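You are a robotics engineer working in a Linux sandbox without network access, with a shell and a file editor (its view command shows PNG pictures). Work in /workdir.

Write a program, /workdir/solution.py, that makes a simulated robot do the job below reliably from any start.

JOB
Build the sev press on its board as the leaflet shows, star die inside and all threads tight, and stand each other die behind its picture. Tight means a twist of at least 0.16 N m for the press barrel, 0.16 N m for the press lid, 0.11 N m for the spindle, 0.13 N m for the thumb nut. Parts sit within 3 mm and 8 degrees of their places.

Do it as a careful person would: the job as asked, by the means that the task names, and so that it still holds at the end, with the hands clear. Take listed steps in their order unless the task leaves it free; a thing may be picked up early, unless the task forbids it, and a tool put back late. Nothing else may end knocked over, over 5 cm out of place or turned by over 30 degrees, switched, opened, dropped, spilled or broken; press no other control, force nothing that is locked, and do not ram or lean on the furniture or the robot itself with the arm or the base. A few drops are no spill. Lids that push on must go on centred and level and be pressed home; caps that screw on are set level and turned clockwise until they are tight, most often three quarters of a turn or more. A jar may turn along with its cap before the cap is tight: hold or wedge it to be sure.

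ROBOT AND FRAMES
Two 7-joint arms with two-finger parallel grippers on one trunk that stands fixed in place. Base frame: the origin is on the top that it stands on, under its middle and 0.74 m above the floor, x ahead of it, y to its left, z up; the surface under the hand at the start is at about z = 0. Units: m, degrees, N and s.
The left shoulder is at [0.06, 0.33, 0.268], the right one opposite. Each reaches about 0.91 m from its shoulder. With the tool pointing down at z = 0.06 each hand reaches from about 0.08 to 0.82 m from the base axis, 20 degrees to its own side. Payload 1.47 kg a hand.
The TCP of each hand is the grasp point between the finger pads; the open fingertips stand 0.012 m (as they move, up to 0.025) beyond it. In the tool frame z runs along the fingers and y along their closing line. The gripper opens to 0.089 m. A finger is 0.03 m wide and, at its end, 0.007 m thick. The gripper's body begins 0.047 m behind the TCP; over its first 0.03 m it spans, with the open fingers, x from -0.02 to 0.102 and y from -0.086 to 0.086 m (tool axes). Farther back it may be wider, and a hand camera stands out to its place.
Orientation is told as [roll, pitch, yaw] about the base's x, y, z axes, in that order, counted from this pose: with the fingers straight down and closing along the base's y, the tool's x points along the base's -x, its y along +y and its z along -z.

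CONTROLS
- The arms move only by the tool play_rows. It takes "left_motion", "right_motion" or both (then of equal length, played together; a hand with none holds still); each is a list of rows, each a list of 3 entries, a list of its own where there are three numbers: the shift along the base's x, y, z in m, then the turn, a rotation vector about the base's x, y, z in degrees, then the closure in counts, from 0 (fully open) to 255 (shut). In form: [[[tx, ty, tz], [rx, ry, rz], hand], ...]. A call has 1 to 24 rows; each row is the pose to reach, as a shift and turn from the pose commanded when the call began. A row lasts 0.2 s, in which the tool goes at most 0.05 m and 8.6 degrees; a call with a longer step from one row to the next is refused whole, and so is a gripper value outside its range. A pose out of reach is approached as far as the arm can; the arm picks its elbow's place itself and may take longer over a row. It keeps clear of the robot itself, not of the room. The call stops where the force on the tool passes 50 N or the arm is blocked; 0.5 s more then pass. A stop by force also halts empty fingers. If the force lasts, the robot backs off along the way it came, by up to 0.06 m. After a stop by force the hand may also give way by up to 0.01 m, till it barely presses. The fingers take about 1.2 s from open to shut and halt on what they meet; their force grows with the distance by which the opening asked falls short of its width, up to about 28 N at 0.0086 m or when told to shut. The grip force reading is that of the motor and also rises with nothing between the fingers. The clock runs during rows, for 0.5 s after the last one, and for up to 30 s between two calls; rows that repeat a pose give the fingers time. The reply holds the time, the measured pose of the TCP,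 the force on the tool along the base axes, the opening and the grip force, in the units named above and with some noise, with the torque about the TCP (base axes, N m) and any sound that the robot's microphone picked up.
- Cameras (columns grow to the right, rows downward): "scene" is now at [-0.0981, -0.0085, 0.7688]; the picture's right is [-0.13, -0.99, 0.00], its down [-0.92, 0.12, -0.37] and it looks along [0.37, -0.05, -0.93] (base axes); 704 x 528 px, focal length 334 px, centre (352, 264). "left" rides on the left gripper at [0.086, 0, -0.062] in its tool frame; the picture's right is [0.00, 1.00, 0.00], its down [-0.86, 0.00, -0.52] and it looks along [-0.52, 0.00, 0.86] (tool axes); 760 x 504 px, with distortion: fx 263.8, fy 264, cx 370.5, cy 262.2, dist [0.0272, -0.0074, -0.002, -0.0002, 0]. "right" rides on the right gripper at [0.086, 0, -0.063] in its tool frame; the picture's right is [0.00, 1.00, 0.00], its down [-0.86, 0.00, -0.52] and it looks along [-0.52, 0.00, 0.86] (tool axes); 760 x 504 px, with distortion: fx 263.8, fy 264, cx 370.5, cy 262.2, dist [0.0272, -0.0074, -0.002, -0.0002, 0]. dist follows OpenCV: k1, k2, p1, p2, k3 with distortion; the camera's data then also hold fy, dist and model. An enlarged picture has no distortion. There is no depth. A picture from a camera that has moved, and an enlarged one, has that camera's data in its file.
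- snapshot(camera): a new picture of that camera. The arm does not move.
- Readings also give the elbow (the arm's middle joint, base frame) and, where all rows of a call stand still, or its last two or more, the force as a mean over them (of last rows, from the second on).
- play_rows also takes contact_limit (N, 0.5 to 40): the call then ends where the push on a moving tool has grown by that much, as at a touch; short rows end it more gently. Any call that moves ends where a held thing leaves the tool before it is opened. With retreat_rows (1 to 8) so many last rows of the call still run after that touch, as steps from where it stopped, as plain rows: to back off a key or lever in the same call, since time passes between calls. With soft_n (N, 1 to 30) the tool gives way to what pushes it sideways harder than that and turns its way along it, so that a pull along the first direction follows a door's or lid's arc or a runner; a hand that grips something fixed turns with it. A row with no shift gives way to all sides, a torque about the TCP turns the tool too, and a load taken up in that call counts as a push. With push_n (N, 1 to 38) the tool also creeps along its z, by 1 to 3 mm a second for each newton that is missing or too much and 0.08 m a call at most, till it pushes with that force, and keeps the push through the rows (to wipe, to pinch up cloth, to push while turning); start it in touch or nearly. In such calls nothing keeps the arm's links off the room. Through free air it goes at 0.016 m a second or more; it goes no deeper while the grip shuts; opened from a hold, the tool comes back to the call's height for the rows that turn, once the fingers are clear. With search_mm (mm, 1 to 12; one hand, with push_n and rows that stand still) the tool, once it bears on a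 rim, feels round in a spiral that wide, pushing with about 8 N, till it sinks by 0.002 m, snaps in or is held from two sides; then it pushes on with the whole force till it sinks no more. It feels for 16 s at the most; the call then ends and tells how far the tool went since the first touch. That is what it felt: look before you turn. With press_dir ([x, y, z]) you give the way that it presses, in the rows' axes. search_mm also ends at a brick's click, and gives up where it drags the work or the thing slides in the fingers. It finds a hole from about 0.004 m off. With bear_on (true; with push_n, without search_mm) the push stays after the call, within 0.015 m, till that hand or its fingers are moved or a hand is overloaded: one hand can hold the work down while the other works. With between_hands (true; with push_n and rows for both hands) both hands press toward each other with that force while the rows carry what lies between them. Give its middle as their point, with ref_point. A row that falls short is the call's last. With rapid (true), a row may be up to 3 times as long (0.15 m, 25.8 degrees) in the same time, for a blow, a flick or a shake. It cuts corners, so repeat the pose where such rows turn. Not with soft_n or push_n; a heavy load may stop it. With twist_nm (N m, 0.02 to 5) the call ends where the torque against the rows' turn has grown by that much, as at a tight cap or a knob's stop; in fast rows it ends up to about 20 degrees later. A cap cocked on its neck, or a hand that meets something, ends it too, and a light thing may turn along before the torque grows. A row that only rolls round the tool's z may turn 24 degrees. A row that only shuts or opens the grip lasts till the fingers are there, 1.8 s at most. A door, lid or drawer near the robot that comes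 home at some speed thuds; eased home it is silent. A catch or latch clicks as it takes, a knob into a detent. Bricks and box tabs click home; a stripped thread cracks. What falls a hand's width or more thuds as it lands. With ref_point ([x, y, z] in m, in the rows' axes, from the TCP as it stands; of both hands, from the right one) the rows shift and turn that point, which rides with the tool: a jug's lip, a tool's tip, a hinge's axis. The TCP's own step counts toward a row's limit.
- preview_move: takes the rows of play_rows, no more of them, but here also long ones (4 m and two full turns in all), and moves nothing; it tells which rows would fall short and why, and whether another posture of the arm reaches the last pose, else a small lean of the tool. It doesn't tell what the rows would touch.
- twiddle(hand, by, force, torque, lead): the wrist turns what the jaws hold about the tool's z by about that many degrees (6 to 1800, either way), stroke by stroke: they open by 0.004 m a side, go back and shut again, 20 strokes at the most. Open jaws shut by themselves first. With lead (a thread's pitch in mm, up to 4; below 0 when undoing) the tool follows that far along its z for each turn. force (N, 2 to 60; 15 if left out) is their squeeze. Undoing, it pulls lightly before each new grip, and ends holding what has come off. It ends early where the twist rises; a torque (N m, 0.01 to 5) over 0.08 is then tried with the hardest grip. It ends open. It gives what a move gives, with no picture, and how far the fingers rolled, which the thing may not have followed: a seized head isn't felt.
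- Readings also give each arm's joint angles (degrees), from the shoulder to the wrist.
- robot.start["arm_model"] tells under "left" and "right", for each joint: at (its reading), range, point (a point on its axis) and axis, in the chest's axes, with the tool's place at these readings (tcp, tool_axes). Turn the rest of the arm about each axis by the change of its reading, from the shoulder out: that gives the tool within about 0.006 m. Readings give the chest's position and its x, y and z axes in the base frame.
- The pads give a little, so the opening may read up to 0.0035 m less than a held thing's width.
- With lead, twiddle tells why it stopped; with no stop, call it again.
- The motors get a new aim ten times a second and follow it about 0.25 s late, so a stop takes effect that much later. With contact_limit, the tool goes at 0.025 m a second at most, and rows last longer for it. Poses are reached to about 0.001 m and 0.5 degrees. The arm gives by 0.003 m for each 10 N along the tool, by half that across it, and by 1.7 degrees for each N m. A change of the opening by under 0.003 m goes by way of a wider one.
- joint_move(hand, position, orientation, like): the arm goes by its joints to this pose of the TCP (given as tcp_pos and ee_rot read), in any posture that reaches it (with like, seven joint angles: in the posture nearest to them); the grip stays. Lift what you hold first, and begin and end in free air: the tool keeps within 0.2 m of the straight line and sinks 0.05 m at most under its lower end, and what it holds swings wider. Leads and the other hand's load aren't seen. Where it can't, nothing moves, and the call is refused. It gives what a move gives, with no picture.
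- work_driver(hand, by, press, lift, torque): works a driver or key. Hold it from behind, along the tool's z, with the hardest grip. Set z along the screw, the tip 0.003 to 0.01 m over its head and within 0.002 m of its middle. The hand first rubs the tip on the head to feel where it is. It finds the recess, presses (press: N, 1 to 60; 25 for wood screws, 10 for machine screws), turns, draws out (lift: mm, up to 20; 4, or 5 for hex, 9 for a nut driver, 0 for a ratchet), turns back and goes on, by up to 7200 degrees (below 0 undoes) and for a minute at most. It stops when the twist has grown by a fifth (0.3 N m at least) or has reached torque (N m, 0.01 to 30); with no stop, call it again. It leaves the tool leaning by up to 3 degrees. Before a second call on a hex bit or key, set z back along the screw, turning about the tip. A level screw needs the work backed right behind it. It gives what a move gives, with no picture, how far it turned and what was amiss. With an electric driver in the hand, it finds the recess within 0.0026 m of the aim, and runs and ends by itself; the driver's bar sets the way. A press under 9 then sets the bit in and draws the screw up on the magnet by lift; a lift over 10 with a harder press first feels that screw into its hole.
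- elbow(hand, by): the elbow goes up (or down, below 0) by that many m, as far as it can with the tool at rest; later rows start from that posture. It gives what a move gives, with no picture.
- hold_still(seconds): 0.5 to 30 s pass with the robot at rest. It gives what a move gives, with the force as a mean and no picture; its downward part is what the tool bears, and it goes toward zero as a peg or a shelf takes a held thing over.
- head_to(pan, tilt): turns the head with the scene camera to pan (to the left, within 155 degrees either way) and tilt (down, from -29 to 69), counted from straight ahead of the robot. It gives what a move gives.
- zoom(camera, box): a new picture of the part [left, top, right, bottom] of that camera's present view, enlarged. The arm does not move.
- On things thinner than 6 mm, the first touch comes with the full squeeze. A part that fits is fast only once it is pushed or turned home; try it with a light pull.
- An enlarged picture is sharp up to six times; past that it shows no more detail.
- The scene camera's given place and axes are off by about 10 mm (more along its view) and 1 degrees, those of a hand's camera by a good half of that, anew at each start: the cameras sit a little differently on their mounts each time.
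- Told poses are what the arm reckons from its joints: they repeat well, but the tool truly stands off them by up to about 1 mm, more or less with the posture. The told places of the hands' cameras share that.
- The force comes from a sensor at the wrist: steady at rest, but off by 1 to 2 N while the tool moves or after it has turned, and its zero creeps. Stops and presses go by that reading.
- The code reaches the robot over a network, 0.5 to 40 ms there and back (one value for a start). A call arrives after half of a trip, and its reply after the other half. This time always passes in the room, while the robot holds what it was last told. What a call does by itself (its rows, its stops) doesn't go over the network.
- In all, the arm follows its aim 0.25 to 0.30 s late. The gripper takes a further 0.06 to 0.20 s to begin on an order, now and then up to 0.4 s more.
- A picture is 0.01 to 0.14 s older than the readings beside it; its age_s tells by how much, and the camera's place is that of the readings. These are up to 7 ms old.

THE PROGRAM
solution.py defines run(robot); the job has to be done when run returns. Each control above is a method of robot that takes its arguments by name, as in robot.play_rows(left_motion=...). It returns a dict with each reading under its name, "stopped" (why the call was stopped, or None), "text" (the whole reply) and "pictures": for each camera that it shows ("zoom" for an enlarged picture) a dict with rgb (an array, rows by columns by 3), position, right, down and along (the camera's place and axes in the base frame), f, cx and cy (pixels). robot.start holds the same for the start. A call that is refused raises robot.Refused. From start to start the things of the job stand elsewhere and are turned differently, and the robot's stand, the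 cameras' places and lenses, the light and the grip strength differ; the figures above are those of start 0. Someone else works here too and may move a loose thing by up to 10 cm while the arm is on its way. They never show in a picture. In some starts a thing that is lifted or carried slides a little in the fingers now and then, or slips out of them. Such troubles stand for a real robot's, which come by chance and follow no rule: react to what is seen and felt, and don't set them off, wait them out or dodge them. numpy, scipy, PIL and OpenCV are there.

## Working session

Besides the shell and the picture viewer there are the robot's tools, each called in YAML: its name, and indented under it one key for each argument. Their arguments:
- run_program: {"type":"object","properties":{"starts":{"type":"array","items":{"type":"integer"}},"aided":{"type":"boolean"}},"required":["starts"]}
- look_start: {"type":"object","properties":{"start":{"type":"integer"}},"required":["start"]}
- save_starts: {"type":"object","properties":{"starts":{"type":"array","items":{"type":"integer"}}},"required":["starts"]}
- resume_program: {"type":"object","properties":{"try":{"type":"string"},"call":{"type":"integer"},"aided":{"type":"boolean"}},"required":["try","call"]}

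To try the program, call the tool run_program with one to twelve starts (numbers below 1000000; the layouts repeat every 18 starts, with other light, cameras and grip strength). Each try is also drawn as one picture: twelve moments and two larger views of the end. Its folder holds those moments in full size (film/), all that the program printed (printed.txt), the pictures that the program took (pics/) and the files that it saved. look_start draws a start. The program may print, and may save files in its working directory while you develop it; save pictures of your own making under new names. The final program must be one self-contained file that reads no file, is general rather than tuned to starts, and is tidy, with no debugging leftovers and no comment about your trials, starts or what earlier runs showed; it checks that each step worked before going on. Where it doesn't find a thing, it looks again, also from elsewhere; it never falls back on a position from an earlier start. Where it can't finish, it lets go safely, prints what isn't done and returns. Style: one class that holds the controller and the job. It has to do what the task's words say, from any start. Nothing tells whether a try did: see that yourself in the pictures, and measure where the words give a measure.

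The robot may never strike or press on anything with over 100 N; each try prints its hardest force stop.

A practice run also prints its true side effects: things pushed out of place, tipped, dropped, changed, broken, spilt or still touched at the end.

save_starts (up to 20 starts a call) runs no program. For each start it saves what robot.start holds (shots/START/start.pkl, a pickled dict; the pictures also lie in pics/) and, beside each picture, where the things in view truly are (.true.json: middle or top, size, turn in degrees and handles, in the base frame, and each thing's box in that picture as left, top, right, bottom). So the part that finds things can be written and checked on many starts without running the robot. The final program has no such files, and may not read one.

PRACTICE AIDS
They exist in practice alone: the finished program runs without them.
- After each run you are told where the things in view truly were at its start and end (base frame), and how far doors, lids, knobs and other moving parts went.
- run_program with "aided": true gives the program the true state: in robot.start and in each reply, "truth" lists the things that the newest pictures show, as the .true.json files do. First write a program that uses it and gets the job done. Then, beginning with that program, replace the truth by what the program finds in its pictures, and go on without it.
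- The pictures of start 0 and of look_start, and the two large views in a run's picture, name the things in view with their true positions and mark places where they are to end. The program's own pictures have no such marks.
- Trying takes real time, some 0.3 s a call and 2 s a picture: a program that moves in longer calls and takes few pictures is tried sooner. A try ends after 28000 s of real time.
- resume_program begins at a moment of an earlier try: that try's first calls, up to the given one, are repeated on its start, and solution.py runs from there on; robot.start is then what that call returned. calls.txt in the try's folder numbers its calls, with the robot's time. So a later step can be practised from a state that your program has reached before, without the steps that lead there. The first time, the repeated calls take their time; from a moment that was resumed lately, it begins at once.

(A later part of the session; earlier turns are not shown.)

```bash
cd /workdir; sed -n 1,340p src/f_job.py
```

```text
    def tell_patterns(self, view, spots, scale):
        """The name of the die whose pattern shows at each of these poses, or None if that is unclear."""
        scores = np.zeros((len(spots), len(SPARE_DIES)))
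        field = edge_field(view, max(0.6, 0.15 * MM / pixel_size(view, np.mean(spots, 0)[:3, 3])))
        for (i, at), (j, name) in itertools.product(enumerate(spots), enumerate(SPARE_DIES)):
            edges = moved(at, die_pattern(name, 0) * [scale, scale, 1, 1, 1, 1])
            edges = edges[in_sight(view, edges[:, :3], [], view["hands"]) & (edges[:, 2] > 0.02)]
            if len(edges):
                scores[i, j] = edge_score(view, edges, square_grid(0.0015, 0.0003) @ at[:3, :3].T, field).max()
        orders = sorted(itertools.permutations(range(len(spots))), key=lambda order: -scores[range(len(spots)), order].sum())
        best, second = (scores[range(len(spots)), order] for order in orders[:2])
        return [SPARE_DIES[j] for j in orders[0]] if best.min() > 0.15 and best.sum() > second.sum() + 0.2 else None

    def views_of(self, name, yaws, height, back):
        """Takes a hand to one side of a thing after another, and gives the hand each time that it has measured it there."""
        yaws = list(yaws)
        for _ in range(4):
            at = self.things[name]
            choices = [(hand, pointing_down(np.r_[at[:2, 3], height], yaw_of(at) + yaw) @ shift(x=back), yaw)
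                       for hand in HANDS for yaw in yaws]
            choices.sort(key=lambda choice: self.strain(*choice[:2]))
            number = self.travel([(hand, target, []) for hand, target, _ in choices])
            if number is None:
                break
            hand, _, yaw = choices[number]
            if self.locate(hand, name, 0.012):
                yaws.remove(yaw)
                yield hand
            else:
                self.find_again(hand, name)

    def read_board(self):
        """Learns from the pictures on the board which slot is for which die."""
        for hand in self.views_of("board", range(0, 360, 90), 0.19, 0):
            spots = [self.things["board"] @ shift(x * MM, y * MM, 0.024) for x, y in PICTURES]
            names = self.tell_patterns(self.look(hand, np.mean(spots, 0)[:3, 3], 0.06), spots, 0.74)
            if names:
                self.slots = dict(zip(names, SLOTS))
                return
        raise RuntimeError("can't read the pictures on the board")

    def read_dies(self):
        """Learns which die stands where in the die holder."""
        for hand in self.views_of("die holder", (0, 180, -25, 25, 155, 205), 0.16, 0.1):
            spots = [self.things["die holder"] @ shift(x=x, z=0.0294) @ turn("z", 90) @ STANDING for x in (-0.09, -0.03, 0.03, 0.09)]
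            view = self.look_at(hand, "die holder", self.things["die holder"], -0.02)
            face = np.sign(carry(inverse(spots[0]), view["camera"][:3, 3])[2]) * 1.5 * MM
            names = self.tell_patterns(view, [at @ shift(z=face) for at in spots], 1)
            if names:
                self.things.update(zip(names, spots))
                self.carrier.update(dict.fromkeys(names, "die holder"))
                return
        raise RuntimeError("can't tell the dies apart")

    def prepare(self):
        self.measure_table()
        self.survey(["board", "leaflet"])
        for hand in HANDS:
            self.calibrate(hand)
        self.park("right")
        self.adjust([self.look("scene", self.things["board"][:3, 3], 0.14)], slack_of([0.1] * 3, [0.02] * 3))
        self.calibrated = True
        self.measure_table()
        self.locate("scene", "leaflet", 0.03)
        self.survey(FIXTURES[2:] + LOOSE)
        for name, at in (("star die", shift(y=-0.04, z=0.0255)), ("spindle", shift(y=0.04, z=0.012))):
            self.things[name], self.carrier[name] = self.things["parts holder"] @ at, "parts holder"
        self.read_board()
        self.read_dies()
        self.home = {name: [(holder, inverse(self.things[holder]) @ self.things[name])] for name, holder in self.carrier.items()}

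    # ---- taking

    def look_at(self, camera, name, at, margin=0.012):
        return self.look(camera, carry(at, MODELS[name]["middle"]), MODELS[name]["radius"] + margin)

    def locate(self, camera, name, reach):
        """Measures a thing that stands. Tells whether it was there."""
        guess = self.things[name]
        view = self.look_at(camera, name, guess, reach + 0.004)
        at, share = self.measure(view, name, guess, reach, 6 if MODELS[name]["period"] else 0)
        if share > FOUND:
            self.place(name, at)
        return share > FOUND

    def find_again(self, hand, name):
        """Looks for a thing that isn't where it was: first close by, then all over the table."""
        if name in self.carrier and not self.locate(hand, self.carrier[name], 0.012):
            name = self.carrier[name]
        riders = {rider: self.things.pop(rider) for rider in self.riders(name)}
        last = self.things.pop(name)
        self.carrier.pop(name, None)
        self.search([self.look(hand, last[:3, 3], 0.13)], [name], (last[:3, 3], 0.13))
        if name not in self.things and name not in FIXTURES:
            self.last_seen[name] = last[:3, 3]
            raise LookupError(f"the {name} isn't where it was")
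        if name not in self.things:
            self.survey([name])
        if MODELS[name]["period"] == 180 and abs(wrap(yaw_of(self.things[name]) - yaw_of(last))) > 90:
            self.things[name] = self.things[name] @ turn("z", 180)
        self.things.update({rider: self.things[name] @ inverse(last) @ at for rider, at in riders.items()})

    def riders(self, name):
        direct = [rider for rider, carrier in self.carrier.items() if carrier == name]
        return direct + [further for rider in direct for further in self.riders(rider)]

    @staticmethod
    def grasps(name, at):
        """The tool's poses for taking a part that stands at this pose."""
        grip = GRIPS[name]
        spots = carry(at, np.array([(x, 0, 0) for x in ((-0.06, 0, 0.06) if name == "die holder" else (0,))]))
        return [pointing_down(spot + (grip.tips * MM + finger_tip(grip.width * MM)) * UP, yaw_of(at) + yaw)
                for spot in spots for yaw in range(0, 360, grip.step)]

    def shunned(self, tool):
        """Whether the fingers have failed at such a grip before."""
        return any(np.linalg.norm((tool - other)[:3, 3]) < 0.006 and abs(tool[:3, 1] @ other[:3, 1]) > 0.95 for other in self.blocked)

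    def ranked(self, choices, opening, touched, wish=0):
        """The (hand, pose, cost) choices at which the hand has room, as (hand, pose), the best first.
        The fingers may come close to the things named in touched."""
        costs = []
        for hand, tool, cost in choices:
            room = min(self.clearance(self.hand_skin(hand, opening * MM, bare=True), [tool, shift(z=0.03) @ tool], self.obstacles(hand, touched)),
                       self.clearance(skin_of(hand_solids(opening * MM)[1]), [tool], self.solids() + [TABLE]))
            if room > 0.003:
                costs.append((cost + self.strain(hand, tool, wish) + 150 * max(0, 0.018 - room), hand, tool))
        return [choice[1:] for choice in sorted(costs, key=lambda choice: choice[0])]

    def headroom(self, name, tool):
        """How far the hand has to rise from a grasp to be over the part."""
        fingers = np.vstack([skin_of(solid) for solid in hand_solids(GRIPS[name].coming * MM)])
        return carry(self.things[name], MODELS[name]["skin"])[:, 2].max() - carry(tool, fingers)[:, 2].min()

    def hover(self, name):
        """Takes a free hand over a part. Gives the hand and the part's pose in its fingers to be, or None."""
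        choices = [(hand, tool, 4 * self.shunned(tool)) for hand in HANDS if hand not in self.held for tool in self.grasps(name, self.things[name])]
        choices = self.ranked(choices, GRIPS[name].coming, [name, self.carrier.get(name)])
        number = self.travel([(hand, shift(z=max(self.headroom(name, tool) + 0.03, 0.14 - tool[2, 3])) @ tool, [tool])
                              for hand, tool in choices], GRIPS[name].coming * MM)
        return None if number is None else (choices[number][0], inverse(choices[number][1]) @ self.things[name])

    def close_in(self, hand, name, within, width):
        """Goes the last bit to a part and shuts the fingers on it."""
        tool = self.things[name] @ inverse(within)
        if self.steer(hand, tool, contact_limit=6) and np.linalg.norm((self.tool(hand) - tool)[:3, 3]) > 0.002:
            trouble = f"the fingers met something at the {name}"
        elif self.shut(hand, width):
            return
        else:
            trouble = f"the fingers missed the {name}"
        self.blocked.append(tool)
        if name not in FIXTURES:
            self.forget(name)
        raise LookupError(trouble)

    def seize(self, name):
        """Measures a thing from above and shuts the fingers on it. Gives the hand and the thing's pose
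        in it, or None if no hand gets at it."""
        marker = self.carrier[name] if name in SPARE_DIES else name
        for _ in range(3):
            hovering = self.hover(name)
            if hovering is None:
                return None
            hand, within = hovering
            top = self.headroom(name, self.things[name] @ inverse(within))
            if self.locate(hand, marker, 0.012):
                self.move(hand, shift(z=top + 0.008) @ self.things[name] @ inverse(within), length=0.02, rest=3)
                if self.locate(hand, marker, 0.004):
                    self.steer(hand, shift(z=top + 0.003) @ self.things[name] @ inverse(within))
                    self.close_in(hand, name, within, GRIPS[name].width)
                    return hand, within
                self.lift(hand, 0.06)
            self.find_again(hand, marker)
        if name not in FIXTURES:
            self.forget(name)
        raise LookupError(f"can't measure the {name}")

    def take(self, name):
        """Grips a part that stands, measures it in the fingers and lifts it. Gives the hand, or None."""
        seized = self.seize(name)
        if seized is None:
            return None
        hand, within = seized
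        if name in SPARE_DIES:
            within[[0, 2], 3] = (inverse(self.tool(hand)) @ self.things[name])[[0, 2], 3]
        else:
            view = self.look_at(hand, name, self.things[name])
            at, share = self.measure(view, name, self.things[name], 0.002, 0, slack_of((2, 2, 0.2), (0.2, 0.2, 2)))
            within = inverse(view["tool"]) @ (at if share > FOUND else self.things[name])
        self.lift_off(hand, name, within)
        return hand

    def lift_off(self, hand, name, within):
        self.held[hand] = name, within
        self.forget(name)
        self.lift(hand, 0.045 if name == "spindle" else 0.03, length=0.005)
        self.check_hold(hand)

    def check_hold(self, hand):
        """Measures the part in the fingers anew, for it may have slid. A die that is seen edge-on tells nothing."""
        name, within = self.held[hand]
        if name in DIES and abs(within[1, 2]) > 0.9:
            return
        view = self.look_at(hand, name, self.tool(hand) @ within)
        axes, guess = view["tool"][:3, :3], view["tool"] @ within
        before = agreement(view, moved(guess, visible_edges(view, MODELS[name], guess, self.occluders(view, name))))
        at, share = self.measure(view, name, guess, 0.008, 3, slack_of((2, 0.5, 2), (0.4, 2, 0.5), axes), axes[:, [2, 0, 1]])
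        if share > max(FOUND, before + 0.1):
            self.held[hand] = name, inverse(view["tool"]) @ at

    def draw_out(self):
        """Slides the die holder a little outward if a die stands too close to a shoulder for the hand."""
        out = min((from_shoulder(hand, self.things[die][:3, 3]) for hand in HANDS for die in SPARE_DIES), key=np.linalg.norm)
        seized = self.seize("die holder") if np.linalg.norm(out) < 0.142 else None
        if seized is None:
            return
        hand, _ = seized
        step = out * min(0.152 - np.linalg.norm(out), 0.04) / np.linalg.norm(out)
        others = self.solids(without=["die holder", *SPARE_DIES])
        slides = [pose(carry(turn("z", yaw), step)) for yaw in (0, 20, -20, 40, -40)]
        slide = max(slides, key=lambda slide: min(0.01, self.clearance(MODELS["die holder"]["skin"], [slide @ self.things["die holder"]], others)))
        before = self.tool(hand)
        self.move(hand, slide @ self.aim[hand], length=0.005, contact_limit=12)
        self.place("die holder", self.tool(hand) @ inverse(before) @ self.things["die holder"])
        self.grip(hand, GRIPS["die holder"].leaving * MM)
        self.lift(hand, 0.06)

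    # ---- parts that have fallen

    def holds(self, name):
        """The ways to close the fingers on a part as it lies: the part's pose, the fingertips' pose and the width."""
        for spot, width, short, step in HOLDS[name]:
            at = self.things[name]
            level = 0 if step else np.degrees(np.arctan2(*(at @ spot)[2, 1::-1]))
            for spin_by in level + np.arange(0, 360, step or 30):
                middle = at @ spot @ turn("z", spin_by)
                across = middle[:3, 1]
                if abs(across[2]) < (0.55 if step else 0.2):
                    ahead = np.cross(UP, across) / np.linalg.norm(across[:2])
                    down = pose(middle[:3, 3], np.c_[ahead, across, np.cross(ahead, across)])
                    for lean in range(-30, 61, 15):
                        yield at if MODELS[name]["period"] else middle @ inverse(spot), down @ turn("y", lean) @ shift(z=-short * MM), width

    @staticmethod
    def landings(name, within, width):
        """The turns of the tool for setting a held part down, each as (cost, pose over the origin), the best first.
        The part is to end as upright, and to drop as little, as the room for the hand allows."""
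        ups = np.vstack([LEANS, within[:3, 2]])
        shut, wide = hand_solids(width * MM), hand_solids((width + 12) * MM)
        fingers, body = (np.vstack([skin_of(solid, 1) for solid in solids]) for solids in (shut + wide, wide[:2] + [CAMERA_SOLID]))
        part = -(carry(within, MODELS[name]["skin"]) @ ups.T).min(0)
        heights = np.max([part, 0.002 - (fingers @ ups.T).min(0), 0.009 - (body @ ups.T).min(0), 0.07 - WRIST @ ups.T], axis=0)
        tilts, leans = (np.degrees(np.arccos(np.clip(ups @ axis, -1, 1))) for axis in (within[:3, 2], -UP))
        tilts = np.abs(90 - tilts) if name == "spindle" else np.minimum(tilts, 2 * MODELS[name]["tilts"] - tilts)
        costs = tilts / 12 + (heights - part) / 0.004 + leans / 40
        return [(costs[i], pose(heights[i] * UP, Rotation.align_vectors([UP], [ups[i]])[0].as_matrix())) for i in np.argsort(costs)[:4]]

    def outlook(self, name, within, width):
        """The cost of fitting a part that is held in this way, and what comes first: "fit", "pass" to the other hand or "lay" down."""
        if (name in SPARE_DIES and abs(within[1, 2]) > 0.99) or (name == "star die" and within[2, 2] < -0.997):
            return 0, "fit"
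        ways = [(self.landings(name, within, width)[0][0] + 1 + 10 * (name in SLENDER), "lay")]
        upright = STANDING if name in SPARE_DIES else np.eye(4)
        tool = upright @ inverse(within)
        if name in PASSABLE and abs(tool[2, 2]) < 0.6:
            skin, giver = self.hand_skin(None, GRIPS[name].coming * MM), placed(tool, hand_solids(width * MM) + [CAMERA_SOLID])
            room = max(self.clearance(skin, [taker], giver) for taker in self.grasps(name, upright))
            ways += [(4 + 300 * max(0, 0.01 - room) + 3 * abs(tool[2, 2]), "pass")] if room > 0.004 else []
        return min(ways)

    def ways_to_grip(self, name, margin):
        """For each hold that leaves room for the hand, the best place on the pads: (cost, tool, part in the tool, width)."""
        others = self.solids(without=[name]) + self.walls + [TABLE]
        solids = others + placed(self.things[name], MODELS[name]["solids"])
        for at, middle, width in self.holds(name):
            ways, skin = [], self.hand_skin(None, (width + margin) * MM)
            pads = np.vstack([skin_of(solid, 0.006) for solid in hand_solids(width * MM)[2::4]])
            for x, depth in itertools.product((-0.009, 0, 0.009), (0.0008, 0.0018, 0.004, 0.007, 0.011)):
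                tool = middle @ shift(x=x, z=depth - finger_tip(width * MM))
                if self.clearance(pads, [tool], others) > -0.0005 and not self.shunned(tool):
                    room = self.clearance(skin, [tool @ shift(z=-back) for back in (0, 0.025, 0.05)], solids)
                    cost = 300 * max(0, 0.006 - room) + 30 * abs(x) + min(0.008 / depth, 6) + 2 * (1 + tool[2, 2])
                    ways += [(cost, tool, inverse(tool) @ at)] if room > 0.0015 else []
            if ways:
                yield min(((cost + self.outlook(name, within, width)[0], tool, within, width)
                           for cost, tool, within in sorted(ways, key=lambda way: way[0])[:4]), key=lambda way: way[0])

    def pick_up(self, name):
        """Lifts a part that lies or has little room, gripped so that it can be stood up. Gives the hand, or None."""
        options = [(cost + self.strain(hand, tool) / 2 + 16 / margin, hand, tool @ shift(z=-0.08), [tool], within, width, margin)
                   for margin in (18, 8) for cost, tool, within, width in self.ways_to_grip(name, margin) for hand in HANDS]
        chosen = self.travel_cheaply(options, (HOLDS[name][0].width + 18) * MM)
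        if chosen is None:
            return None
        _, hand, _, (tool,), within, width, margin = chosen
        self.things[name] = tool @ within
        self.locate(hand, name, 0.003)
        self.grip(hand, (width + margin) * MM)
        self.close_in(hand, name, within, width)
        self.lift_off(hand, name, within)
        return hand

    def way_out(self, name):
        """The shift that takes a part from where it lies toward free room; for the star die on its ring, into that."""
        at, others = self.things[name], self.solids(without=[name]) + self.walls
        if name == "star die" and np.linalg.norm((self.things["die ring"] - at)[:2, 3]) < 0.02:
            return (self.things["die ring"] - at)[:3, 3] * [1, 1, 0]
        skin = carry(at, MODELS[name]["skin"])

        def room(way):
            rubbing = min(distance(others, skin + share * way + 0.002 * UP).min() for share in (0.15, 0.3, 0.5, 0.75, 1))
            ending = (skin + way) * [1, 1, 0] + 0.008 * UP
            return np.minimum(distance(others, ending), 0.04).mean() + 10 * min(rubbing, 0) + self.on_table(ending, 0.03).mean()

        return max((length * turn("z", heading)[:3, 0] for heading in range(0, 360, 15) for length in (0.025, 0.05)), key=room)

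    def drag(self, name):
        """Draws a part that the fingers can't close on a little way, with their shut tips pressed on it."""
        shape, at, way = MODELS[name], self.things[name], self.way_out(name)
        middle, top = carry(at, shape["middle"]), carry(at, shape["skin"])[:, 2].max()
        skin, options = self.hand_skin(None, 0), []
        for hand, yaw in itertools.product(HANDS, range(0, 360, 20)):
            tool = pointing_down(middle + finger_tip(0) * UP, yaw)
            room = self.clearance(skin, [pose(share * way + 0.003 * UP) @ tool for share in (0, 0.5, 1)], self.obstacles(hand, [name]))
            if room > 0.0015:
                options.append((self.strain(hand, tool) + 200 * max(0, 0.01 - room), hand, shift(z=top - middle[2] + 0.03) @ tool, [tool, pose(way) @ tool]))
        chosen = self.travel_cheaply(options, 0.001)
        if chosen is None:
            raise RuntimeError(f"can't get at the {name}")
        _, hand, above, (tool, _) = chosen
        self.forget(name)
        self.move(hand, tool, length=0.003, contact_limit=3)
        self.move(hand, pose(way) @ self.aim[hand], length=0.002, rest=5, push_n=4, soft_n=12)
        self.move(hand, pose(way) @ above, length=0.01)

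    def set_down(self, hand):
        """Puts what the hand holds on a free spot of the table, as upright as it can."""
        name, within = self.held[hand]
```

```bash
cd /workdir; sed -n 341,660p src/f_job.py
```

```text
        width, options = self.opening(hand) / MM, []
        spots = square_grid(0.56, 0.04)
        spots = spots[(spots[:, 0] > 0.19) & self.on_table(spots, 0.12) & (distance(self.solids(), spots + 0.01 * UP) > MODELS[name]["radius"] + 0.04)]
        for (cost, landing), spot, yaw in itertools.product(self.landings(name, within, width), spots, range(0, 360, 45)):
            tool = pose(spot) @ turn("z", yaw) @ landing
            options.append((cost + self.strain(hand, tool) + 2 * np.linalg.norm(spot - self.aim[hand][:3, 3]), tool))
        skin, solids = self.hand_skin(hand, (width + 12) * MM), self.solids()
        chosen = self.travel_cheaply([(cost, hand, shift(z=0.04) @ tool, [tool, tool @ shift(z=-0.07)])
                                      for cost, tool in sorted(options, key=lambda option: option[0])[:400]
                                      if self.clearance(skin, [tool, tool @ shift(z=-0.07)], solids) > 0.02])
        if chosen is None:
            raise RuntimeError(f"can't find room to set down the {name}")
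        self.steer(hand, shift(z=-0.001) @ chosen[3][0], contact_limit=3)
        del self.held[hand]
        self.grip(hand, (width + 12) * MM)
        self.move(hand, self.aim[hand] @ shift(z=-0.07), length=0.008)

    def hand_over(self, giver):
        """Holds a part out upright, for the other hand to take it from above. Gives that hand."""
        name, within = self.held[giver]
        upright = STANDING if name in SPARE_DIES else np.eye(4)
        options = [(abs(wrap(np.degrees(np.arctan2(tool[1, 2], tool[0, 2])) + 85 * SIDE[giver])) / 30 + 10 * abs(x - 0.45) + 10 * z,
                    giver, tool, [tool @ shift(z=-0.13)], at)
                   for x, z, yaw in itertools.product((0.33, 0.39, 0.45), (0.2, 0.25, 0.3), range(0, 360, 15))
                   for at in [shift(x, -0.04 * SIDE[giver], z) @ turn("z", yaw) @ upright] for tool in [at @ inverse(within)]]
        chosen = self.travel_cheaply(options)
        if chosen is None:
            raise RuntimeError(f"can't hold out the {name}")
        self.check_hold(giver)
        self.steer(giver, chosen[4] @ inverse(self.held[giver][1]))
        self.things[name] = chosen[4]
        hovering = self.hover(name)
        if hovering is None:
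            raise RuntimeError(f"can't pass the {name} to the other hand")
        hand, within = hovering
        self.close_in(hand, name, within, GRIPS[name].width)
        self.forget(name)
        self.held = {hand: (name, within)}
        self.grip(giver, self.opening(giver) + 0.016)
        self.move(giver, self.aim[giver] @ shift(z=-0.13), length=0.015)
        self.check_hold(hand)
        return hand

    def fetch(self, name):
        """Gets a part into a hand, the right way up for fitting it, however it lies. Gives the hand,
        or None if the part has fallen into its seat."""
        for _ in range(7):
            if name not in self.things:
                self.hunt(name)
            if self.carrier.get(name) == SEATS[name].mate:
                return None
            stands = name in self.carrier or (name not in DIES and self.things[name][2, 2] > 0.999)
            hand = self.take(name) if stands else None
            if hand:
                return hand
            hand = self.pick_up(name)
            if hand is None:
                self.drag(name)
                continue
            within = self.held[hand][1]
            _, way = self.outlook(name, within, self.width[hand] / MM)
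            if way == "pass":
                return self.hand_over(hand)
            if way == "fit":
                self.held[hand] = name, within if name == "star die" else pose(within[:3, 3]) @ inverse(STANDING)
                return hand
            self.set_down(hand)
        raise RuntimeError(f"can't stand the {name} up")

    # ---- putting

    def seats(self, name):
        """The poses that a part may take on its mate, in the mate's frame, each with a cost."""
        seat, along_board = SEATS[name], yaw_of(self.things["board"]) - yaw_of(self.things[SEATS[name].mate])
        yaws = np.arange(0, 360, seat.step) + along_board * (name == "spindle")
        x, y = self.slots[name] if name in SPARE_DIES else (POCKET * (name == "die ring"), 0)
        return [(shift(x * MM, y * MM, seat.height * MM) @ turn("z", yaw) @ (STANDING if name in SPARE_DIES else np.eye(4)),
                 abs(wrap(yaw - along_board, 180)) / 10 if name == "cross handle" else 0) for yaw in yaws]

    def bring(self, hand):
        """Carries what the hand holds over its seat. Gives the seat in its mate's frame."""
        name, within = self.held[hand]
        mate, _, entry, _, _ = SEATS[name]
        for _ in range(3):
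            choices = [(hand, self.things[mate] @ at @ inverse(within), cost) for at, cost in self.seats(name)]
            choices = self.ranked(choices, GRIPS[name].leaving, ["board", *set(PRESS) & set(self.built)], 60 * (name in THREADS))
            number = self.travel([(hand, shift(z=(entry + 25) * MM) @ tool, [tool]) for hand, tool in choices])
            if number is None:
                raise RuntimeError(f"can't reach the place of the {name}")
            seat = inverse(self.things[mate]) @ choices[number][1] @ within
            if self.locate(hand, "board", 0.008):
                return seat
            self.find_again(hand, "board")
        raise RuntimeError("can't measure the board")

    def over(self, hand, seat, height):
        """The tool's pose at which the held part is so many mm over its seat."""
        name, within = self.held[hand]
        return shift(z=height * MM) @ self.things[SEATS[name].mate] @ seat @ inverse(within)

    def height(self, hand, seat):
        return (self.tool(hand) - self.over(hand, seat, 0))[2, 3] / MM

    def in_slot(self, hand):
        """Whether the held die, eased off its rest, meets a wall on both sides."""
        middle, pushes = shift(z=0.002) @ self.aim[hand], []
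        for side in (1, -1):
            self.move(hand, middle, middle @ shift(y=side * 0.002), length=0.002, rest=4)
            pushes.append(self.readings[hand + "_mean force"] @ middle[:3, 1])
        self.move(hand, middle, shift(z=-0.002) @ middle, length=0.002)
        return pushes[1] - pushes[0] > 1.5

    def is_in(self, hand, seat):
        """Whether the held part has gone into its seat, though it may have slid in the fingers."""
        name = self.held[hand][0]
        enough = SEATS[name].rest + (4 if name in DROPPED_IN else 2.5 if name == "spindle" else 1.8)
        if self.height(hand, seat) > enough and name != "piston":
            self.check_hold(hand)
        return self.height(hand, seat) <= enough or (name in SPARE_DIES and self.in_slot(hand))

    def insert(self, hand, seat):
        """Lines the held part up with its seat and lowers it in; where it stays on the rim, feels for the way in."""
        name = self.held[hand][0]
        mate, _, entry, rest, _ = SEATS[name]
        for _ in range(3):
            for height in (12, 3):
                self.check_hold(hand)
                if mate != "board" or height < 12:
                    self.locate(hand, "board" if name == "cross handle" else mate, 0.002)
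                if self.steer(hand, self.over(hand, seat, entry + height), contact_limit=5):
                    break
            self.steer(hand, self.over(hand, seat, rest - (0 if name in DROPPED_IN else 2)), length=0.002, contact_limit=4)
            if self.is_in(hand, seat):
                return
            if name not in DROPPED_IN:
                self.play(hand, [self.aim[hand]] * 3, push_n=6, search_mm=2.5, press_dir=[0, 0, -1])
                if self.is_in(hand, seat):
                    return
            self.lift(hand, max(entry + 15 - self.height(hand, seat), 12) * MM, length=0.005)
        raise LookupError(f"the {name} doesn't go in")

    def twist(self, hand):
        """The twist about the tool's axis that resists a clockwise turn."""
        return self.readings[hand + "_ft_torque"][2]

    def centre_on(self, hand, name, height):
        """Brings the open fingers to their place on a part that stands so many mm over its seat."""
        self.grip(hand, GRIPS[name].leaving * MM)
        self.locate(hand, "board", 0.004)
        guess = shift(z=height * MM) @ self.things[name]
        place, at = self.grasps(name, guess)[0][:3, 3], self.sighting(hand, name, guess)
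        self.steer(hand, pointing_down(place if at is None else np.r_[at[:2, 3], place[2]], tool_yaw(self.aim[hand])), contact_limit=6)

    def screw(self, hand, name):
        """Runs a part that is set on its thread down to its seat. Tells whether it stopped there, and not before."""
        pitch, rolled = THREADS[name].pitch, 0
        whole = SEATS[name].rest / pitch * 360
        for _ in range(8):
            reply = self.call("twiddle", hand=hand, by=min(whole + 400 - rolled, 1080), force=20, torque=0.08, lead=pitch)
            self.aim[hand] = self.tool(hand)
            rolled += reply["fingers rolled"]
            self.centre_on(hand, name, max(0, 0.95 * whole - rolled) / 360 * pitch)
            if reply["stopped"] and rolled > 0.8 * whole:
                return True
            if rolled > whole + 300:
                break
        return False

    def unscrew(self, hand, name):
        """Takes off a part that didn't run down its thread as it should."""
        pitch = THREADS[name].pitch
        for _ in range(3):
            reply = self.call("twiddle", hand=hand, by=-1080, force=20, lead=-pitch)
            if reply["stopped"]:
                break
        self.aim[hand] = self.tool(hand)
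        if not self.shut(hand, GRIPS[name].width) or self.move(hand, shift(z=0.03) @ self.aim[hand], length=0.005, contact_limit=6):
            raise RuntimeError(f"the {name} neither runs down its thread nor comes off")

    def tighten(self, hand, name):
        """Turns a part on in small steps, till the twist is well over what counts as tight or rises no more."""
        thread, zero, twists = THREADS[name], self.twist(hand), [0, 0]
        self.grip(hand, 0)
        if thread.tight > 0.15:
            self.move(hand, shift(z=-0.001) @ self.aim[hand])
        while len(twists) < 36 and max(twists) < thread.goal:
            self.play(hand, [self.aim[hand] @ turn("z", 1.5)] * 3)
            twists.append(self.twist(hand) - zero)
            if len(twists) > 12 and max(twists[-8:]) <= max(twists[:-8]) and sorted(twists)[-2] > thread.tight:
                break
        if max(twists) < thread.goal and sorted(twists)[-2] < thread.tight:
            raise RuntimeError(f"the {name} doesn't get tight")

    def sighting(self, camera, name, seat):
        """The pose of a part that should be at this seat, or None if it doesn't show there."""
        view = self.look_at(camera, name, seat)
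        right = view["camera"][:3, 0] * [1, 1, 0]
        plane = np.c_[right, UP, np.cross(right, UP)]
        at, share = self.measure(view, name, seat, 0.003, 0, slack_of((0.7, 0.7, 3), (1, 1, 3)), plane)
        return at if share > FOUND else None

    def sits(self, camera, name):
        """Whether a part is seen where it was meant to go. The height of thin ones shows poorly."""
        at = self.sighting(camera, name, self.things[name])
        if at is None:
            return False
        step = step_between(self.things[name], at)
        return (np.linalg.norm(step[:2]) < 0.003 and np.degrees(np.linalg.norm(step[3:5])) < 5
                and abs(step[2]) < (0.008 if name in SPARE_DIES or name == "spindle" else 0.003))

    def read_square(self, hand):
        """Measures how the square on the spindle is turned."""
        at = self.things["spindle"]
        view = self.look(hand, at[:3, 3] + 0.088 * UP, 0.014)
        best = []
        for yaw in range(0, 90, 10):
            edges = visible_edges(view, SQUARE, at @ turn("z", yaw), view["hands"])
            fit, _ = fit_edges([(view, edges)], search_edges(view, edges, at @ turn("z", yaw), 0.001, 5), at @ turn("z", yaw), RESTING)
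            best.append((edge_score(view, moved(fit, edges), np.zeros((1, 3)), edge_field(view, 1.5))[0], yaw_of(fit)))
        self.things["spindle"] = pose(at[:3, 3]) @ turn("z", max(best)[1])

    def fit(self, name):
        """Takes a part, puts it in its place and checks it there."""
        hand = self.fetch(name)
        if hand is None:
            return
        seat = self.bring(hand)
        self.insert(hand, seat)
        hold = self.held.pop(hand)
        self.things[name], self.carrier[name] = self.things[SEATS[name].mate] @ seat, SEATS[name].mate
        if name in THREADS:
            if not self.screw(hand, name):
                self.unscrew(hand, name)
                self.held[hand] = hold
                self.forget(name)
                raise LookupError(f"the {name} didn't take its thread")
            self.tighten(hand, name)
        self.grip(hand, GRIPS[name].leaving * MM)
        self.lift(hand, 0.045, length=0.01)
        self.locate(hand, "board", 0.005)
        if not self.sits(hand, name):
            self.forget(name)
            raise (RuntimeError if name in THREADS else LookupError)(f"the {name} doesn't sit in its place")
        if name == "spindle":
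            self.locate(hand, name, 0.002)
            self.read_square(hand)

    def let_go(self):
        """Takes empty fingers away from the work, and sets down what a hand still holds."""
        for hand in HANDS:
            if hand in self.held:
                self.things.pop(self.held[hand][0], None)
                self.width[hand] = self.opening(hand)
                if self.opening(hand) < 0.0012:
                    del self.held[hand]
            if hand not in self.held and self.aim[hand][2, 3] < HIGH - 0.01:
                self.grip(hand, self.opening(hand) + 0.012)
                with contextlib.suppress(LookupError):
                    self.move(hand, self.aim[hand] @ shift(z=-0.06), length=0.02)
        for hand in list(self.held):
            self.move(hand, shift(z=0.03) @ self.aim[hand], length=0.005, contact_limit=6)
            self.set_down(hand)

    def persist(self, step, *arguments):
        """Does a step, and begins it again where a part was missed, lost or wouldn't go in."""
        reason = None
        for _ in range(12):
            try:
                if reason:
                    self.let_go()
                return step(*arguments)
            except LookupError as trouble:
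                reason = trouble
        raise RuntimeError(reason)

    def build(self):
        self.prepare()
        self.persist(self.draw_out)
        for name in SPARE_DIES + PRESS:
            try:
                self.persist(self.fit, name)
                self.built.append(name)
            except RuntimeError as trouble:
                if name in PRESS:
                    raise
                print(f"Going on without the {name}: {trouble}.")
                self.let_go()

    def inspect(self):
        """The dies that were stood in their slots but don't show there."""
        self.locate("scene", "board", 0.005)
        return [name for name in self.built if name in SPARE_DIES and not self.sits("scene", name)]

    def work(self):
        """Does the job as far as it can be done, takes the hands away and tells what is left."""
        troubles = RuntimeError, LookupError, self.robot.Refused
        try:
            self.build()
        except troubles as trouble:
            print(f"Stopped: {trouble}.")
        for step in (self.let_go, lambda: self.park("left"), lambda: self.park("right")):
            with contextlib.suppress(*troubles):
                step()
        for name in self.inspect() if self.built else ():
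            print(f"The {name} doesn't show in its place any more.")
        left = [name for name in SPARE_DIES + PRESS if name not in self.built]
        print("Not fitted: " + ", ".join(left) + "." if left else "The press is built and the dies stand in their slots.")


def run(robot):
    SevPress(robot).work()
```

```bash
cd /workdir/dev; cat extest.py; echo ------; cat exset.py; echo ------; cat ov.py; echo -----; cat harness.py; echo ----; cat full.py; echo -----; cat rec.py
```

```text
import sys;sys.path.insert(0,'/workdir/dev')
from exset import *
import multiprocessing as mp
def state(c):
    s=SevPress(R(0));vs=[loadview(c['run'],i) for i in c['ids']];v=vs[0];s.things=dict(v['things']);s.things.pop(c['name'],None)
    s.body=COLUMNS+placed(turn('z',pickle.load(open(f"/workdir/shots/{c['run'][1]%18}/start.pkl",'rb'))['head pan, tilt'][0]),MAST);s.table=v.get('table',np.array([[-.15,-.85],[.8,.75]]))
    s.home=v.get('home',{});s.slots=v.get('slots',dict(zip(SPARE_DIES,SLOTS)))
    def gen(*a):
        for v in vs:
            for h in HANDS: s.readings[h+'_joint angles']=v['joints'][h] if 'joints' in v else s.parking(h)[1]
            yield v
    s.views_around=gen;return s,vs
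def one(c):
    cv2.setNumThreads(1);s,vs=state(c);t0=time.time()
    merit,at,ctr=s.examine(c['name'],c['point'],c['radius']);txt='%-26s %s tilt%3.0f merit %.2f'%(c['tag'],'here' if c['here'] else 'away',c['tilt'],merit);ok=False
    if ctr is not None: txt+=' hull %.0f'%(1000*np.linalg.norm(ctr-c['centre']))
    if at is not None:
        e=(carry(at,MODELS[c['name']]['middle'])-c['centre'])*1000;t=angle_between(at[:3,2],UP);tt=abs(90-c['tilt']) if c['name'] in SPARE_DIES else c['tilt']
        if MODELS[c['name']]['tilts']==90: t,tt=min(t,180-t),min(tt,180-tt)
        ok=np.linalg.norm(e)<3 and abs(t-tt)<3;txt+=' err %.1f dtilt %.0f %.0fs'%(np.linalg.norm(e),t-tt,time.time()-t0)
    return txt,at,merit,ok
if __name__=='__main__':
    cs=[c for c in cases(eval(sys.argv[1])) if len(sys.argv)<4 or any(a in c['tag'] for a in sys.argv[3:])]
    with mp.Pool(2) as p: rs=p.map(one,cs,1)
    ims=[]
    for c,r in zip(cs,rs):
        if sys.argv[2]!='bad' or (c['here'] and not r[3]) or (r[3] and r[2]<.45) or (not r[3] and r[2]>.2): print(r[0],'' if r[3] else 'BAD')
        if sys.argv[2]=='show':
            for i in c['ids']: ims.append(crop(loadview(c['run'],i),c['centre'] if c['here'] else c['point'],MODELS[c['name']]['radius']+0.006,[(c['name'],r[1])] if r[1] is not None else []))
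    if ims: sheet(ims,cols=3,w=390)
    print('good',sorted(round(float(r[2]),2) for r in rs if r[3])[:12],sum(r[3] for r in rs),'of',sum(c['here'] for c in cs),'wrong',sorted(round(float(r[2]),2) for r in rs if not r[3])[-6:])
------
import sys,re;sys.path.insert(0,'/workdir/dev')
from ov import *
from why import R
def cases(runs=(30,)):
    out=[]
    for d in sorted(p for r in runs for p in glob.glob('/workdir/runs/%03d_*'%r)):
        run=(int(d.split('/')[-1][:3]),int(d.split('start')[-1]));ids=sorted(int(os.path.basename(p)[:-4]) for p in glob.glob(d+'/v/*.pkl'));last=0
        for l in open(d+'/out.txt'):
            m=re.match(r' *#(\d+)',l)
            if m: last=int(m[1])
            m=re.match(r' *> examine ([a-z ]+) \[(.*)\] ?(\S*)',l)
            if m: name,pt,first,rad=m[1],np.array(m[2].split(),float),last+1,float(m[3] or MODELS[m[1]]['radius']+0.03)
            m=re.match(r' *< examine \[(\S+) (None|\(.*\))',l)
            if m:
                vs=[i for i in ids if first<i<=last+1][-3:]
                if len(vs)<2: continue
                t=pickle.load(open(f'{d}/v/{vs[-1]}.pkl','rb'))['truth'][name];c=np.array(t['centre']);here=np.linalg.norm((c-pt)[:2])<rad-0.01
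                if any(o['run']==run and o['name']==name and np.linalg.norm(o['point']-pt)<0.012 and np.linalg.norm(o['centre']-c)<0.001 for o in out): continue
                out.append(dict(run=run,name=name,point=pt,radius=rad,ids=vs,centre=c,tilt=t['tilt'],yaw=t['yaw'],here=here,merit=float(m[1]),at=None if m[2]=='None' else parse(m[2]),tag='%d/%d %s %d'%(*run,name,vs[0])))
    return out
def crop(v,c,r,items=()):
    p=project(v,c);h=r/pixel_size(v,c);k=130/h
    im=cv2.warpAffine((255*(v['rgb']/255.)**0.75).astype(np.uint8),np.array([[1,0,-p[0]+1.5*h],[0,1,-p[1]+h]])*k,(390,260),flags=cv2.INTER_CUBIC)
    for name,at in items:
        e=moved(at,visible_edges(v,MODELS[name],at,[]))
        for q in (project(v,e[:,:3])-p)*k+[195,130]: cv2.circle(im,(int(q[0]),int(q[1])),1,(255,0,255),-1)
    return im
if __name__=='__main__':
    ims=[]
    for c in cases(eval(sys.argv[1])):
        if any(a in c['tag'] for a in sys.argv[2:]):
            for i in c['ids']:
                im=crop(loadview(c['run'],i),c['centre'] if c['here'] else c['point'],MODELS[c['name']]['radius']+0.006);cv2.putText(im,c['tag'],(3,15),0,0.5,(255,255,0),1);ims.append(im)
        elif len(sys.argv)==2: print(c['tag'],c['here'],c['merit'],c['tilt'],end='; ')
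    if ims: sheet(ims,cols=3,w=390)
------
import sys,re;sys.path.insert(0,'/workdir/dev')
from harness import *
def occ(v,name):
    sol=COLUMNS+MAST+v['hands']
    for n,at in v['things'].items():
        if n!=name: sol+=placed(at,MODELS[n]['solids'])
    for h,(n,w) in v['held'].items():
        if n!=name and 'tool' in v: sol+=placed(v['tool']@w,MODELS[n]['solids'])
    return sol
def draw(v,items,gamma=0.8):
    im=(255*(v['rgb']/255.)**gamma).astype(np.uint8).copy()
    for name,at in items:
        e=moved(at,visible_edges(v,MODELS[name],at,occ(v,name)))
        if not len(e): continue
        gap,_=match_edges(v,e,1.6*tolerance(v,at[:3,3]));ok=np.abs(np.nan_to_num(gap,nan=99))<tolerance(v,at[:3,3])
        for p,o in zip(project(v,e[:,:3]),ok): cv2.circle(im,(int(p[0]*16),int(p[1]*16)),28,(0,255,0) if o else (255,0,255),-1,cv2.LINE_AA,4)
    cv2.putText(im,str(v['id']),(5,25),0,0.9,(255,255,0),2)
    return im
def sheet(ims,out='pics/o.png',cols=3,w=506):
    ims=[cv2.resize(i,(w,w*2//3),interpolation=cv2.INTER_AREA) for i in ims]
    ims+=[np.zeros_like(ims[0])]*(-len(ims)%cols)
    cv2.imwrite('/workdir/'+out,np.vstack([np.hstack(ims[i:i+cols]) for i in range(0,len(ims),cols)])[...,::-1])
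def parse(t):
    x,y,z,yaw,tx,ty=map(float,re.findall(r'-?[\d.]+',t))
    return shift(x*MM,y*MM,z*MM)@turn('y',tx)@turn('x',-ty)@turn('z',yaw)
def results(run):
    R={}
    for l in open(rundir(run)+'/out.txt'):
        m=re.search(r'= measure v(\d+) ([a-z ]+) \(.*-> \[(\(.*?\))',l)
        if m: R.setdefault(int(m[1]),{})[m[2]]=parse(m[3])
    return R
if __name__=='__main__':
    run=eval(sys.argv[1]);R=results(run)
    ids=list(map(int,sys.argv[2:]))
    sheet([draw(loadview(run,i),R.get(i,{}).items()) for i in ids],cols=2 if len(ids)<=4 else 3,w=700 if len(ids)<=4 else 506)
-----
import sys,os,time,pickle,functools,traceback,glob
import numpy as np,cv2
import job
from job import *
np.set_printoptions(precision=4,suppress=True,linewidth=200)
def ps(a):
    a=np.asarray(a);z=a[:3,2]
    return '(%.1f %.1f %.1f y%.1f t%.1f,%.1f)'%(*(a[:3,3]*1000),yaw_of(a),*np.degrees(np.arcsin(np.clip(z[:2],-1,1))))
def fmt(x):
    if isinstance(x,np.ndarray): return ps(x) if x.shape==(4,4) else (str(x) if x.size<8 else '..')
    if isinstance(x,dict): return 'v%s'%x.get('id') if 'rgb' in x else '{..}'
    if isinstance(x,(list,tuple)): return '['+' '.join(fmt(y) for y in x[:4])+(' +%d'%(len(x)-4) if len(x)>4 else '')+']'
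    if isinstance(x,(float,np.floating)): return '%.4g'%x
    return str(x)
def rundir(r): return glob.glob('/workdir/runs/%03d_*'%r)[0] if isinstance(r,int) else '/workdir/runs/%03d_start%d'%tuple(r)
def angle_between(a,b): return np.degrees(np.arccos(np.clip(a@b,-1,1)))
job.print=lambda *a:log('PRINT',*a)
class Proxy:
    def __init__(s,r,n=0): s._r=r;s.n=n;s.h='left';s.start=r.start;s.Refused=r.Refused
    def __getattr__(s,k):
        def f(**kw):
            s.n+=1
            try: r=getattr(s._r,k)(**kw)
            except s.Refused as e: log(f'  #{s.n} {k} REFUSED {e}');raise
            if k in('zoom','snapshot'): return r
            if k=='preview_move':
                if 'every row' not in r['text']: log(f'  #{s.n} preview',r['text'][:130])
                return r
            h=kw.get('hand') or ('left' if 'left_motion' in kw else 'right' if 'right_motion' in kw else getattr(s,'h','left'));s.h=h
            o={a:b for a,b in kw.items() if not a.endswith('_motion') and a not in('hand','like','position','orientation')}
            m=kw.get(h+'_motion');extra=[l for l in r['text'].split('\n') if not l.startswith(('clock','left_','right_','chest','head pan','left joints allow','right joints allow'))]
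            log(f"  #{s.n} t{r['clock']} {k[:5]} {h[0]}{len(m) if m else ''} {o or ''} p{np.round(np.array(r[h+'_tcp_pos'])*1000,1).tolist()} r{r[h+'_ee_rot']} F{r.get(h+'_mean force',r[h+'_contact_force'])} Tz{r[h+'_ft_torque'][2]} w{r[h+'_grip_width']*1000:.1f}/{r[h+'_gripper_force']} q{[round(x) for x in r[h+'_joint angles']]}",*extra)
            return r
        return f
OUT=None;T0=time.time()
def log(*a): print(*a,file=OUT,flush=True)
QUIET={'on_table','painted','haunts','way_out','measure_table','obstacles','forget','shut','shunned','holds','outlook','ways_to_grip','travel_cheaply','overviews','views_around','unexplained','strays','measure_lying','home_of','search_lying','call','arm_model','tool','angles','opening','solids','play','move','lift','grip','hand_skin','clearance','follow','in_reach','route','homes','occluders','look','park','go_home','rise','look_at','ranked','locate','grips','place','riders','grasps','headroom','seats','over','height','twist','steer','views_of','travel','parking','overhand','swing','sighting','persist','centre_on','feel_load','work','build'}
STATE=['aim','closure','lens','mount','head','correction','things','held','slot','built','arms']
class Dev(SevPress):
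    def __init__(s,robot,resume=None):
        global OUT;OUT=open('out.txt','w');os.makedirs('v',exist_ok=True);s.nv=0;s.depth=0
        if resume is None: SevPress.__init__(s,Proxy(robot))
        else:
            s.__dict__.update(pickle.load(open(rundir(resume[0])+'/cp_%d.pkl'%resume[1],'rb')));s.robot=Proxy(robot,resume[1])
        s.truth={t['name']:t for t in robot.start.get('truth',[])}
    def checkpoint(s,tag=''):
        d={k:v for k,v in s.__dict__.items() if k not in('robot','depth')};d['readings']={k:v for k,v in s.readings.items() if k!='pictures'}
        pickle.dump(d,open('cp_%d.pkl'%s.robot.n,'wb'));log('CHECKPOINT',s.robot.n,tag,'real %.0f'%(time.time()-T0))
    def look(s,*a,**k):
        v=SevPress.look(s,*a,**k);s.nv+=1;v['id']=s.robot.n
        for t in s.readings.get('truth',[]) or []: s.truth[t['name']]=t
        d={k:x for k,x in v.items() if k!='rgb'};d.update(joints={h:s.angles(h) for h in HANDS},table=s.table,home=s.home,slots=s.slots,things=dict(s.things),held=dict(s.held),truth=dict(s.truth))
        pickle.dump(d,open('v/%d.pkl'%v['id'],'wb'))
        return v
    def tr(s,*names):
        for n in names:
            t=s.truth.get({'board':'press board'}.get(n,n))
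            at=s.things.get(n)
            for h,(m,w) in s.held.items():
                if m==n: at=s.tool(h)@w
            log('    TRUTH',n,ps(at) if at is not None else None,t and {k:v for k,v in t.items() if k not in('name','size','box','boxes')})
    def report(s):
        for n,at in s.things.items():
            t=s.truth.get({'board':'press board','leaflet':'sev press leaflet'}.get(n,n))
            log('   ',n,ps(at),(t['centre'],t['yaw'],t['tilt'],t['foot_top_z']) if t else '')
def wrapm(name,f):
    @functools.wraps(f)
    def g(s,*a,**k):
        n0=s.robot.n;leaf=name in('measure','search','adjust')
        if not leaf: log(' '*s.depth+'>',name,*[fmt(x) for x in a],*[f'{p}={fmt(x)}' for p,x in k.items()])
        s.depth+=1
        try: r=f(s,*a,**k)
        finally: s.depth-=1
        if leaf: log(' '*s.depth+'=',name,*[fmt(x) for x in a[:3]],'->',fmt(r))
        elif r is not None: log(' '*s.depth+'<',name,fmt(r))
        return r
    return g
for name,f in list(vars(SevPress).items()):
    if callable(f) and not isinstance(f,staticmethod) and not name.startswith('_') and name not in QUIET: setattr(Dev,name,wrapm(name,f))
_detect=job.detect
def detect_logged(view,shape,*a):
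    r=_detect(view,shape,*a)
    if r and OUT and r[0]>0.4: log('      detect',fmt(view),[n for n,m in MODELS.items() if m is shape][0],fmt(r))
    return r
job.detect=detect_logged
def guarded(f):
    def g(robot):
        try: f(robot)
        except Exception: log(traceback.format_exc());print(traceback.format_exc()[-600:])
        log('real %.0f'%(time.time()-T0))
    return g
def loadview(run,i):
    d=rundir(run);v=pickle.load(open(f'{d}/v/{i}.pkl','rb'))
    ids=sorted(int(os.path.basename(p)[:-4]) for p in glob.glob(d+'/v/*.pkl'));pics=sorted(glob.glob(d+'/pics/*_zoom.png'),key=lambda p:int(os.path.basename(p).split('_')[0]))
    v['rgb']=cv2.imread(pics[ids.index(i)-len(ids)])[...,::-1].copy();return v
----
import sys; sys.path.insert(0,'/workdir/dev')
from harness import *
class Full(Dev):
    def prepare(s):
        Dev.prepare(s);s.report();s.checkpoint('prepared')
    def take(s,name):
        h=Dev.take(s,name);s.tr(name);return h
    def check_hold(s,h):
        w=s.held[h][1];SevPress.check_hold(s,h)
        if s.held[h][1] is not w: log('    SLID',s.held[h][0],np.round(step_between(w,s.held[h][1])*[1000,1000,1000,57,57,57],1))
    def insert(s,hand,seat):
        n=s.held[hand][0];s.tr(n);Dev.insert(s,hand,seat);log('    height',round(s.height(hand,seat),1))
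    def fit(s,name):
        try: Dev.fit(s,name)
        except Exception as e:
            log('TROUBLE',name,repr(e));log(traceback.format_exc() if type(e) not in(LookupError,RuntimeError) else '');s.checkpoint('trouble')
            for c in (s.robot.h,'scene'): s.look(c)
            s.tr(name);raise
        s.tr(name,'board');s.built.append(name);s.checkpoint(name);s.built.pop()
    def build(s):
        try: SevPress.build(s)
        except Exception:
            log(traceback.format_exc());s.checkpoint('failed');raise
@guarded
def run(robot):
    s=Full(robot);s.work();s.look('scene');s.tr(*s.truth)
-----
import sys; sys.path.insert(0,'/workdir/dev')
from harness import *
class D(Dev):
    def lift_off(s,hand,name,within):
        SevPress.lift_off(s,hand,name,within);s.tr(name)
        if name in s.todrop:
            s.todrop.remove(name);rng=s.rng;slim=name in SLENDER+('star die',)
            k=rng.uniform(0.5,1,2)*rng.choice([-1,1],2)*(14 if slim else 32)
            s.move(hand,shift(z=rng.uniform(0.03,0.08))@s.aim[hand]@turn('y',k[0])@turn('x',k[1]),rest=0)
            s.held.pop(hand);s.grip(hand,(GRIPS[name].width+14)*MM);s.lift(hand,0.05);s.call('hold_still',seconds=2)
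            s.checkpoint('dropped '+name);raise LookupError('dropped')
    def settle(s,name,at):
        SevPress.settle(s,name,at);t=s.truth[name];at=s.things[name]
        log('FOUND',name,'err',np.round((carry(at,MODELS[name]['middle'])-t['centre'])*1000,1),'tilt %.0f true %.0f'%(angle_between(at[:3,2],UP),t['tilt']),'z%.0f'%(t['centre'][2]*1000),s.carrier.get(name,''))
    def trial(s,name):
        try:
            if name in SPARE_DIES: s.fit(name);s.built.append(name);log('RESULT',name,'fitted');return
            h=s.fetch(name);s.look_at(h,name,s.tool(h)@s.held[h][1]);t=s.truth[name]
            log('RESULT',name,'err',np.round((carry(s.tool(h)@s.held[h][1],MODELS[name]['middle'])-t['centre'])*1000,1),'tilt',t['tilt'])
            s.set_down(h)
        except LookupError as e:
            if 'dropped' not in str(e): log('TROUBLE',name,repr(e));s.checkpoint('trouble')
            raise
def go(s,names):
    for name in names:
        try:
            s.persist(s.trial,name)
            if name not in s.things: s.hunt(name)
        except Exception as e:
            log(traceback.format_exc());log('RESULT',name,'FAILED',e);s.checkpoint('failed');s.look(s.robot.h);s.tr(name)
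            try: s.let_go()
            except Exception: log(traceback.format_exc());s.held.clear()
@guarded
def run(robot):
    me=int(os.getcwd().split('start')[-1])
    s=D(robot);s.rng=np.random.default_rng(me);s.todrop=[];s.prepare();s.persist(s.draw_out)
    names=[[SPARE_DIES[me%4],'thumb nut','press lid','spindle'],['star die','die ring','piston',SPARE_DIES[me%4]],['cross handle','press barrel','spindle','thumb nut']][me%3]
    s.todrop=list(names);s.checkpoint('prepared');go(s,names)
```

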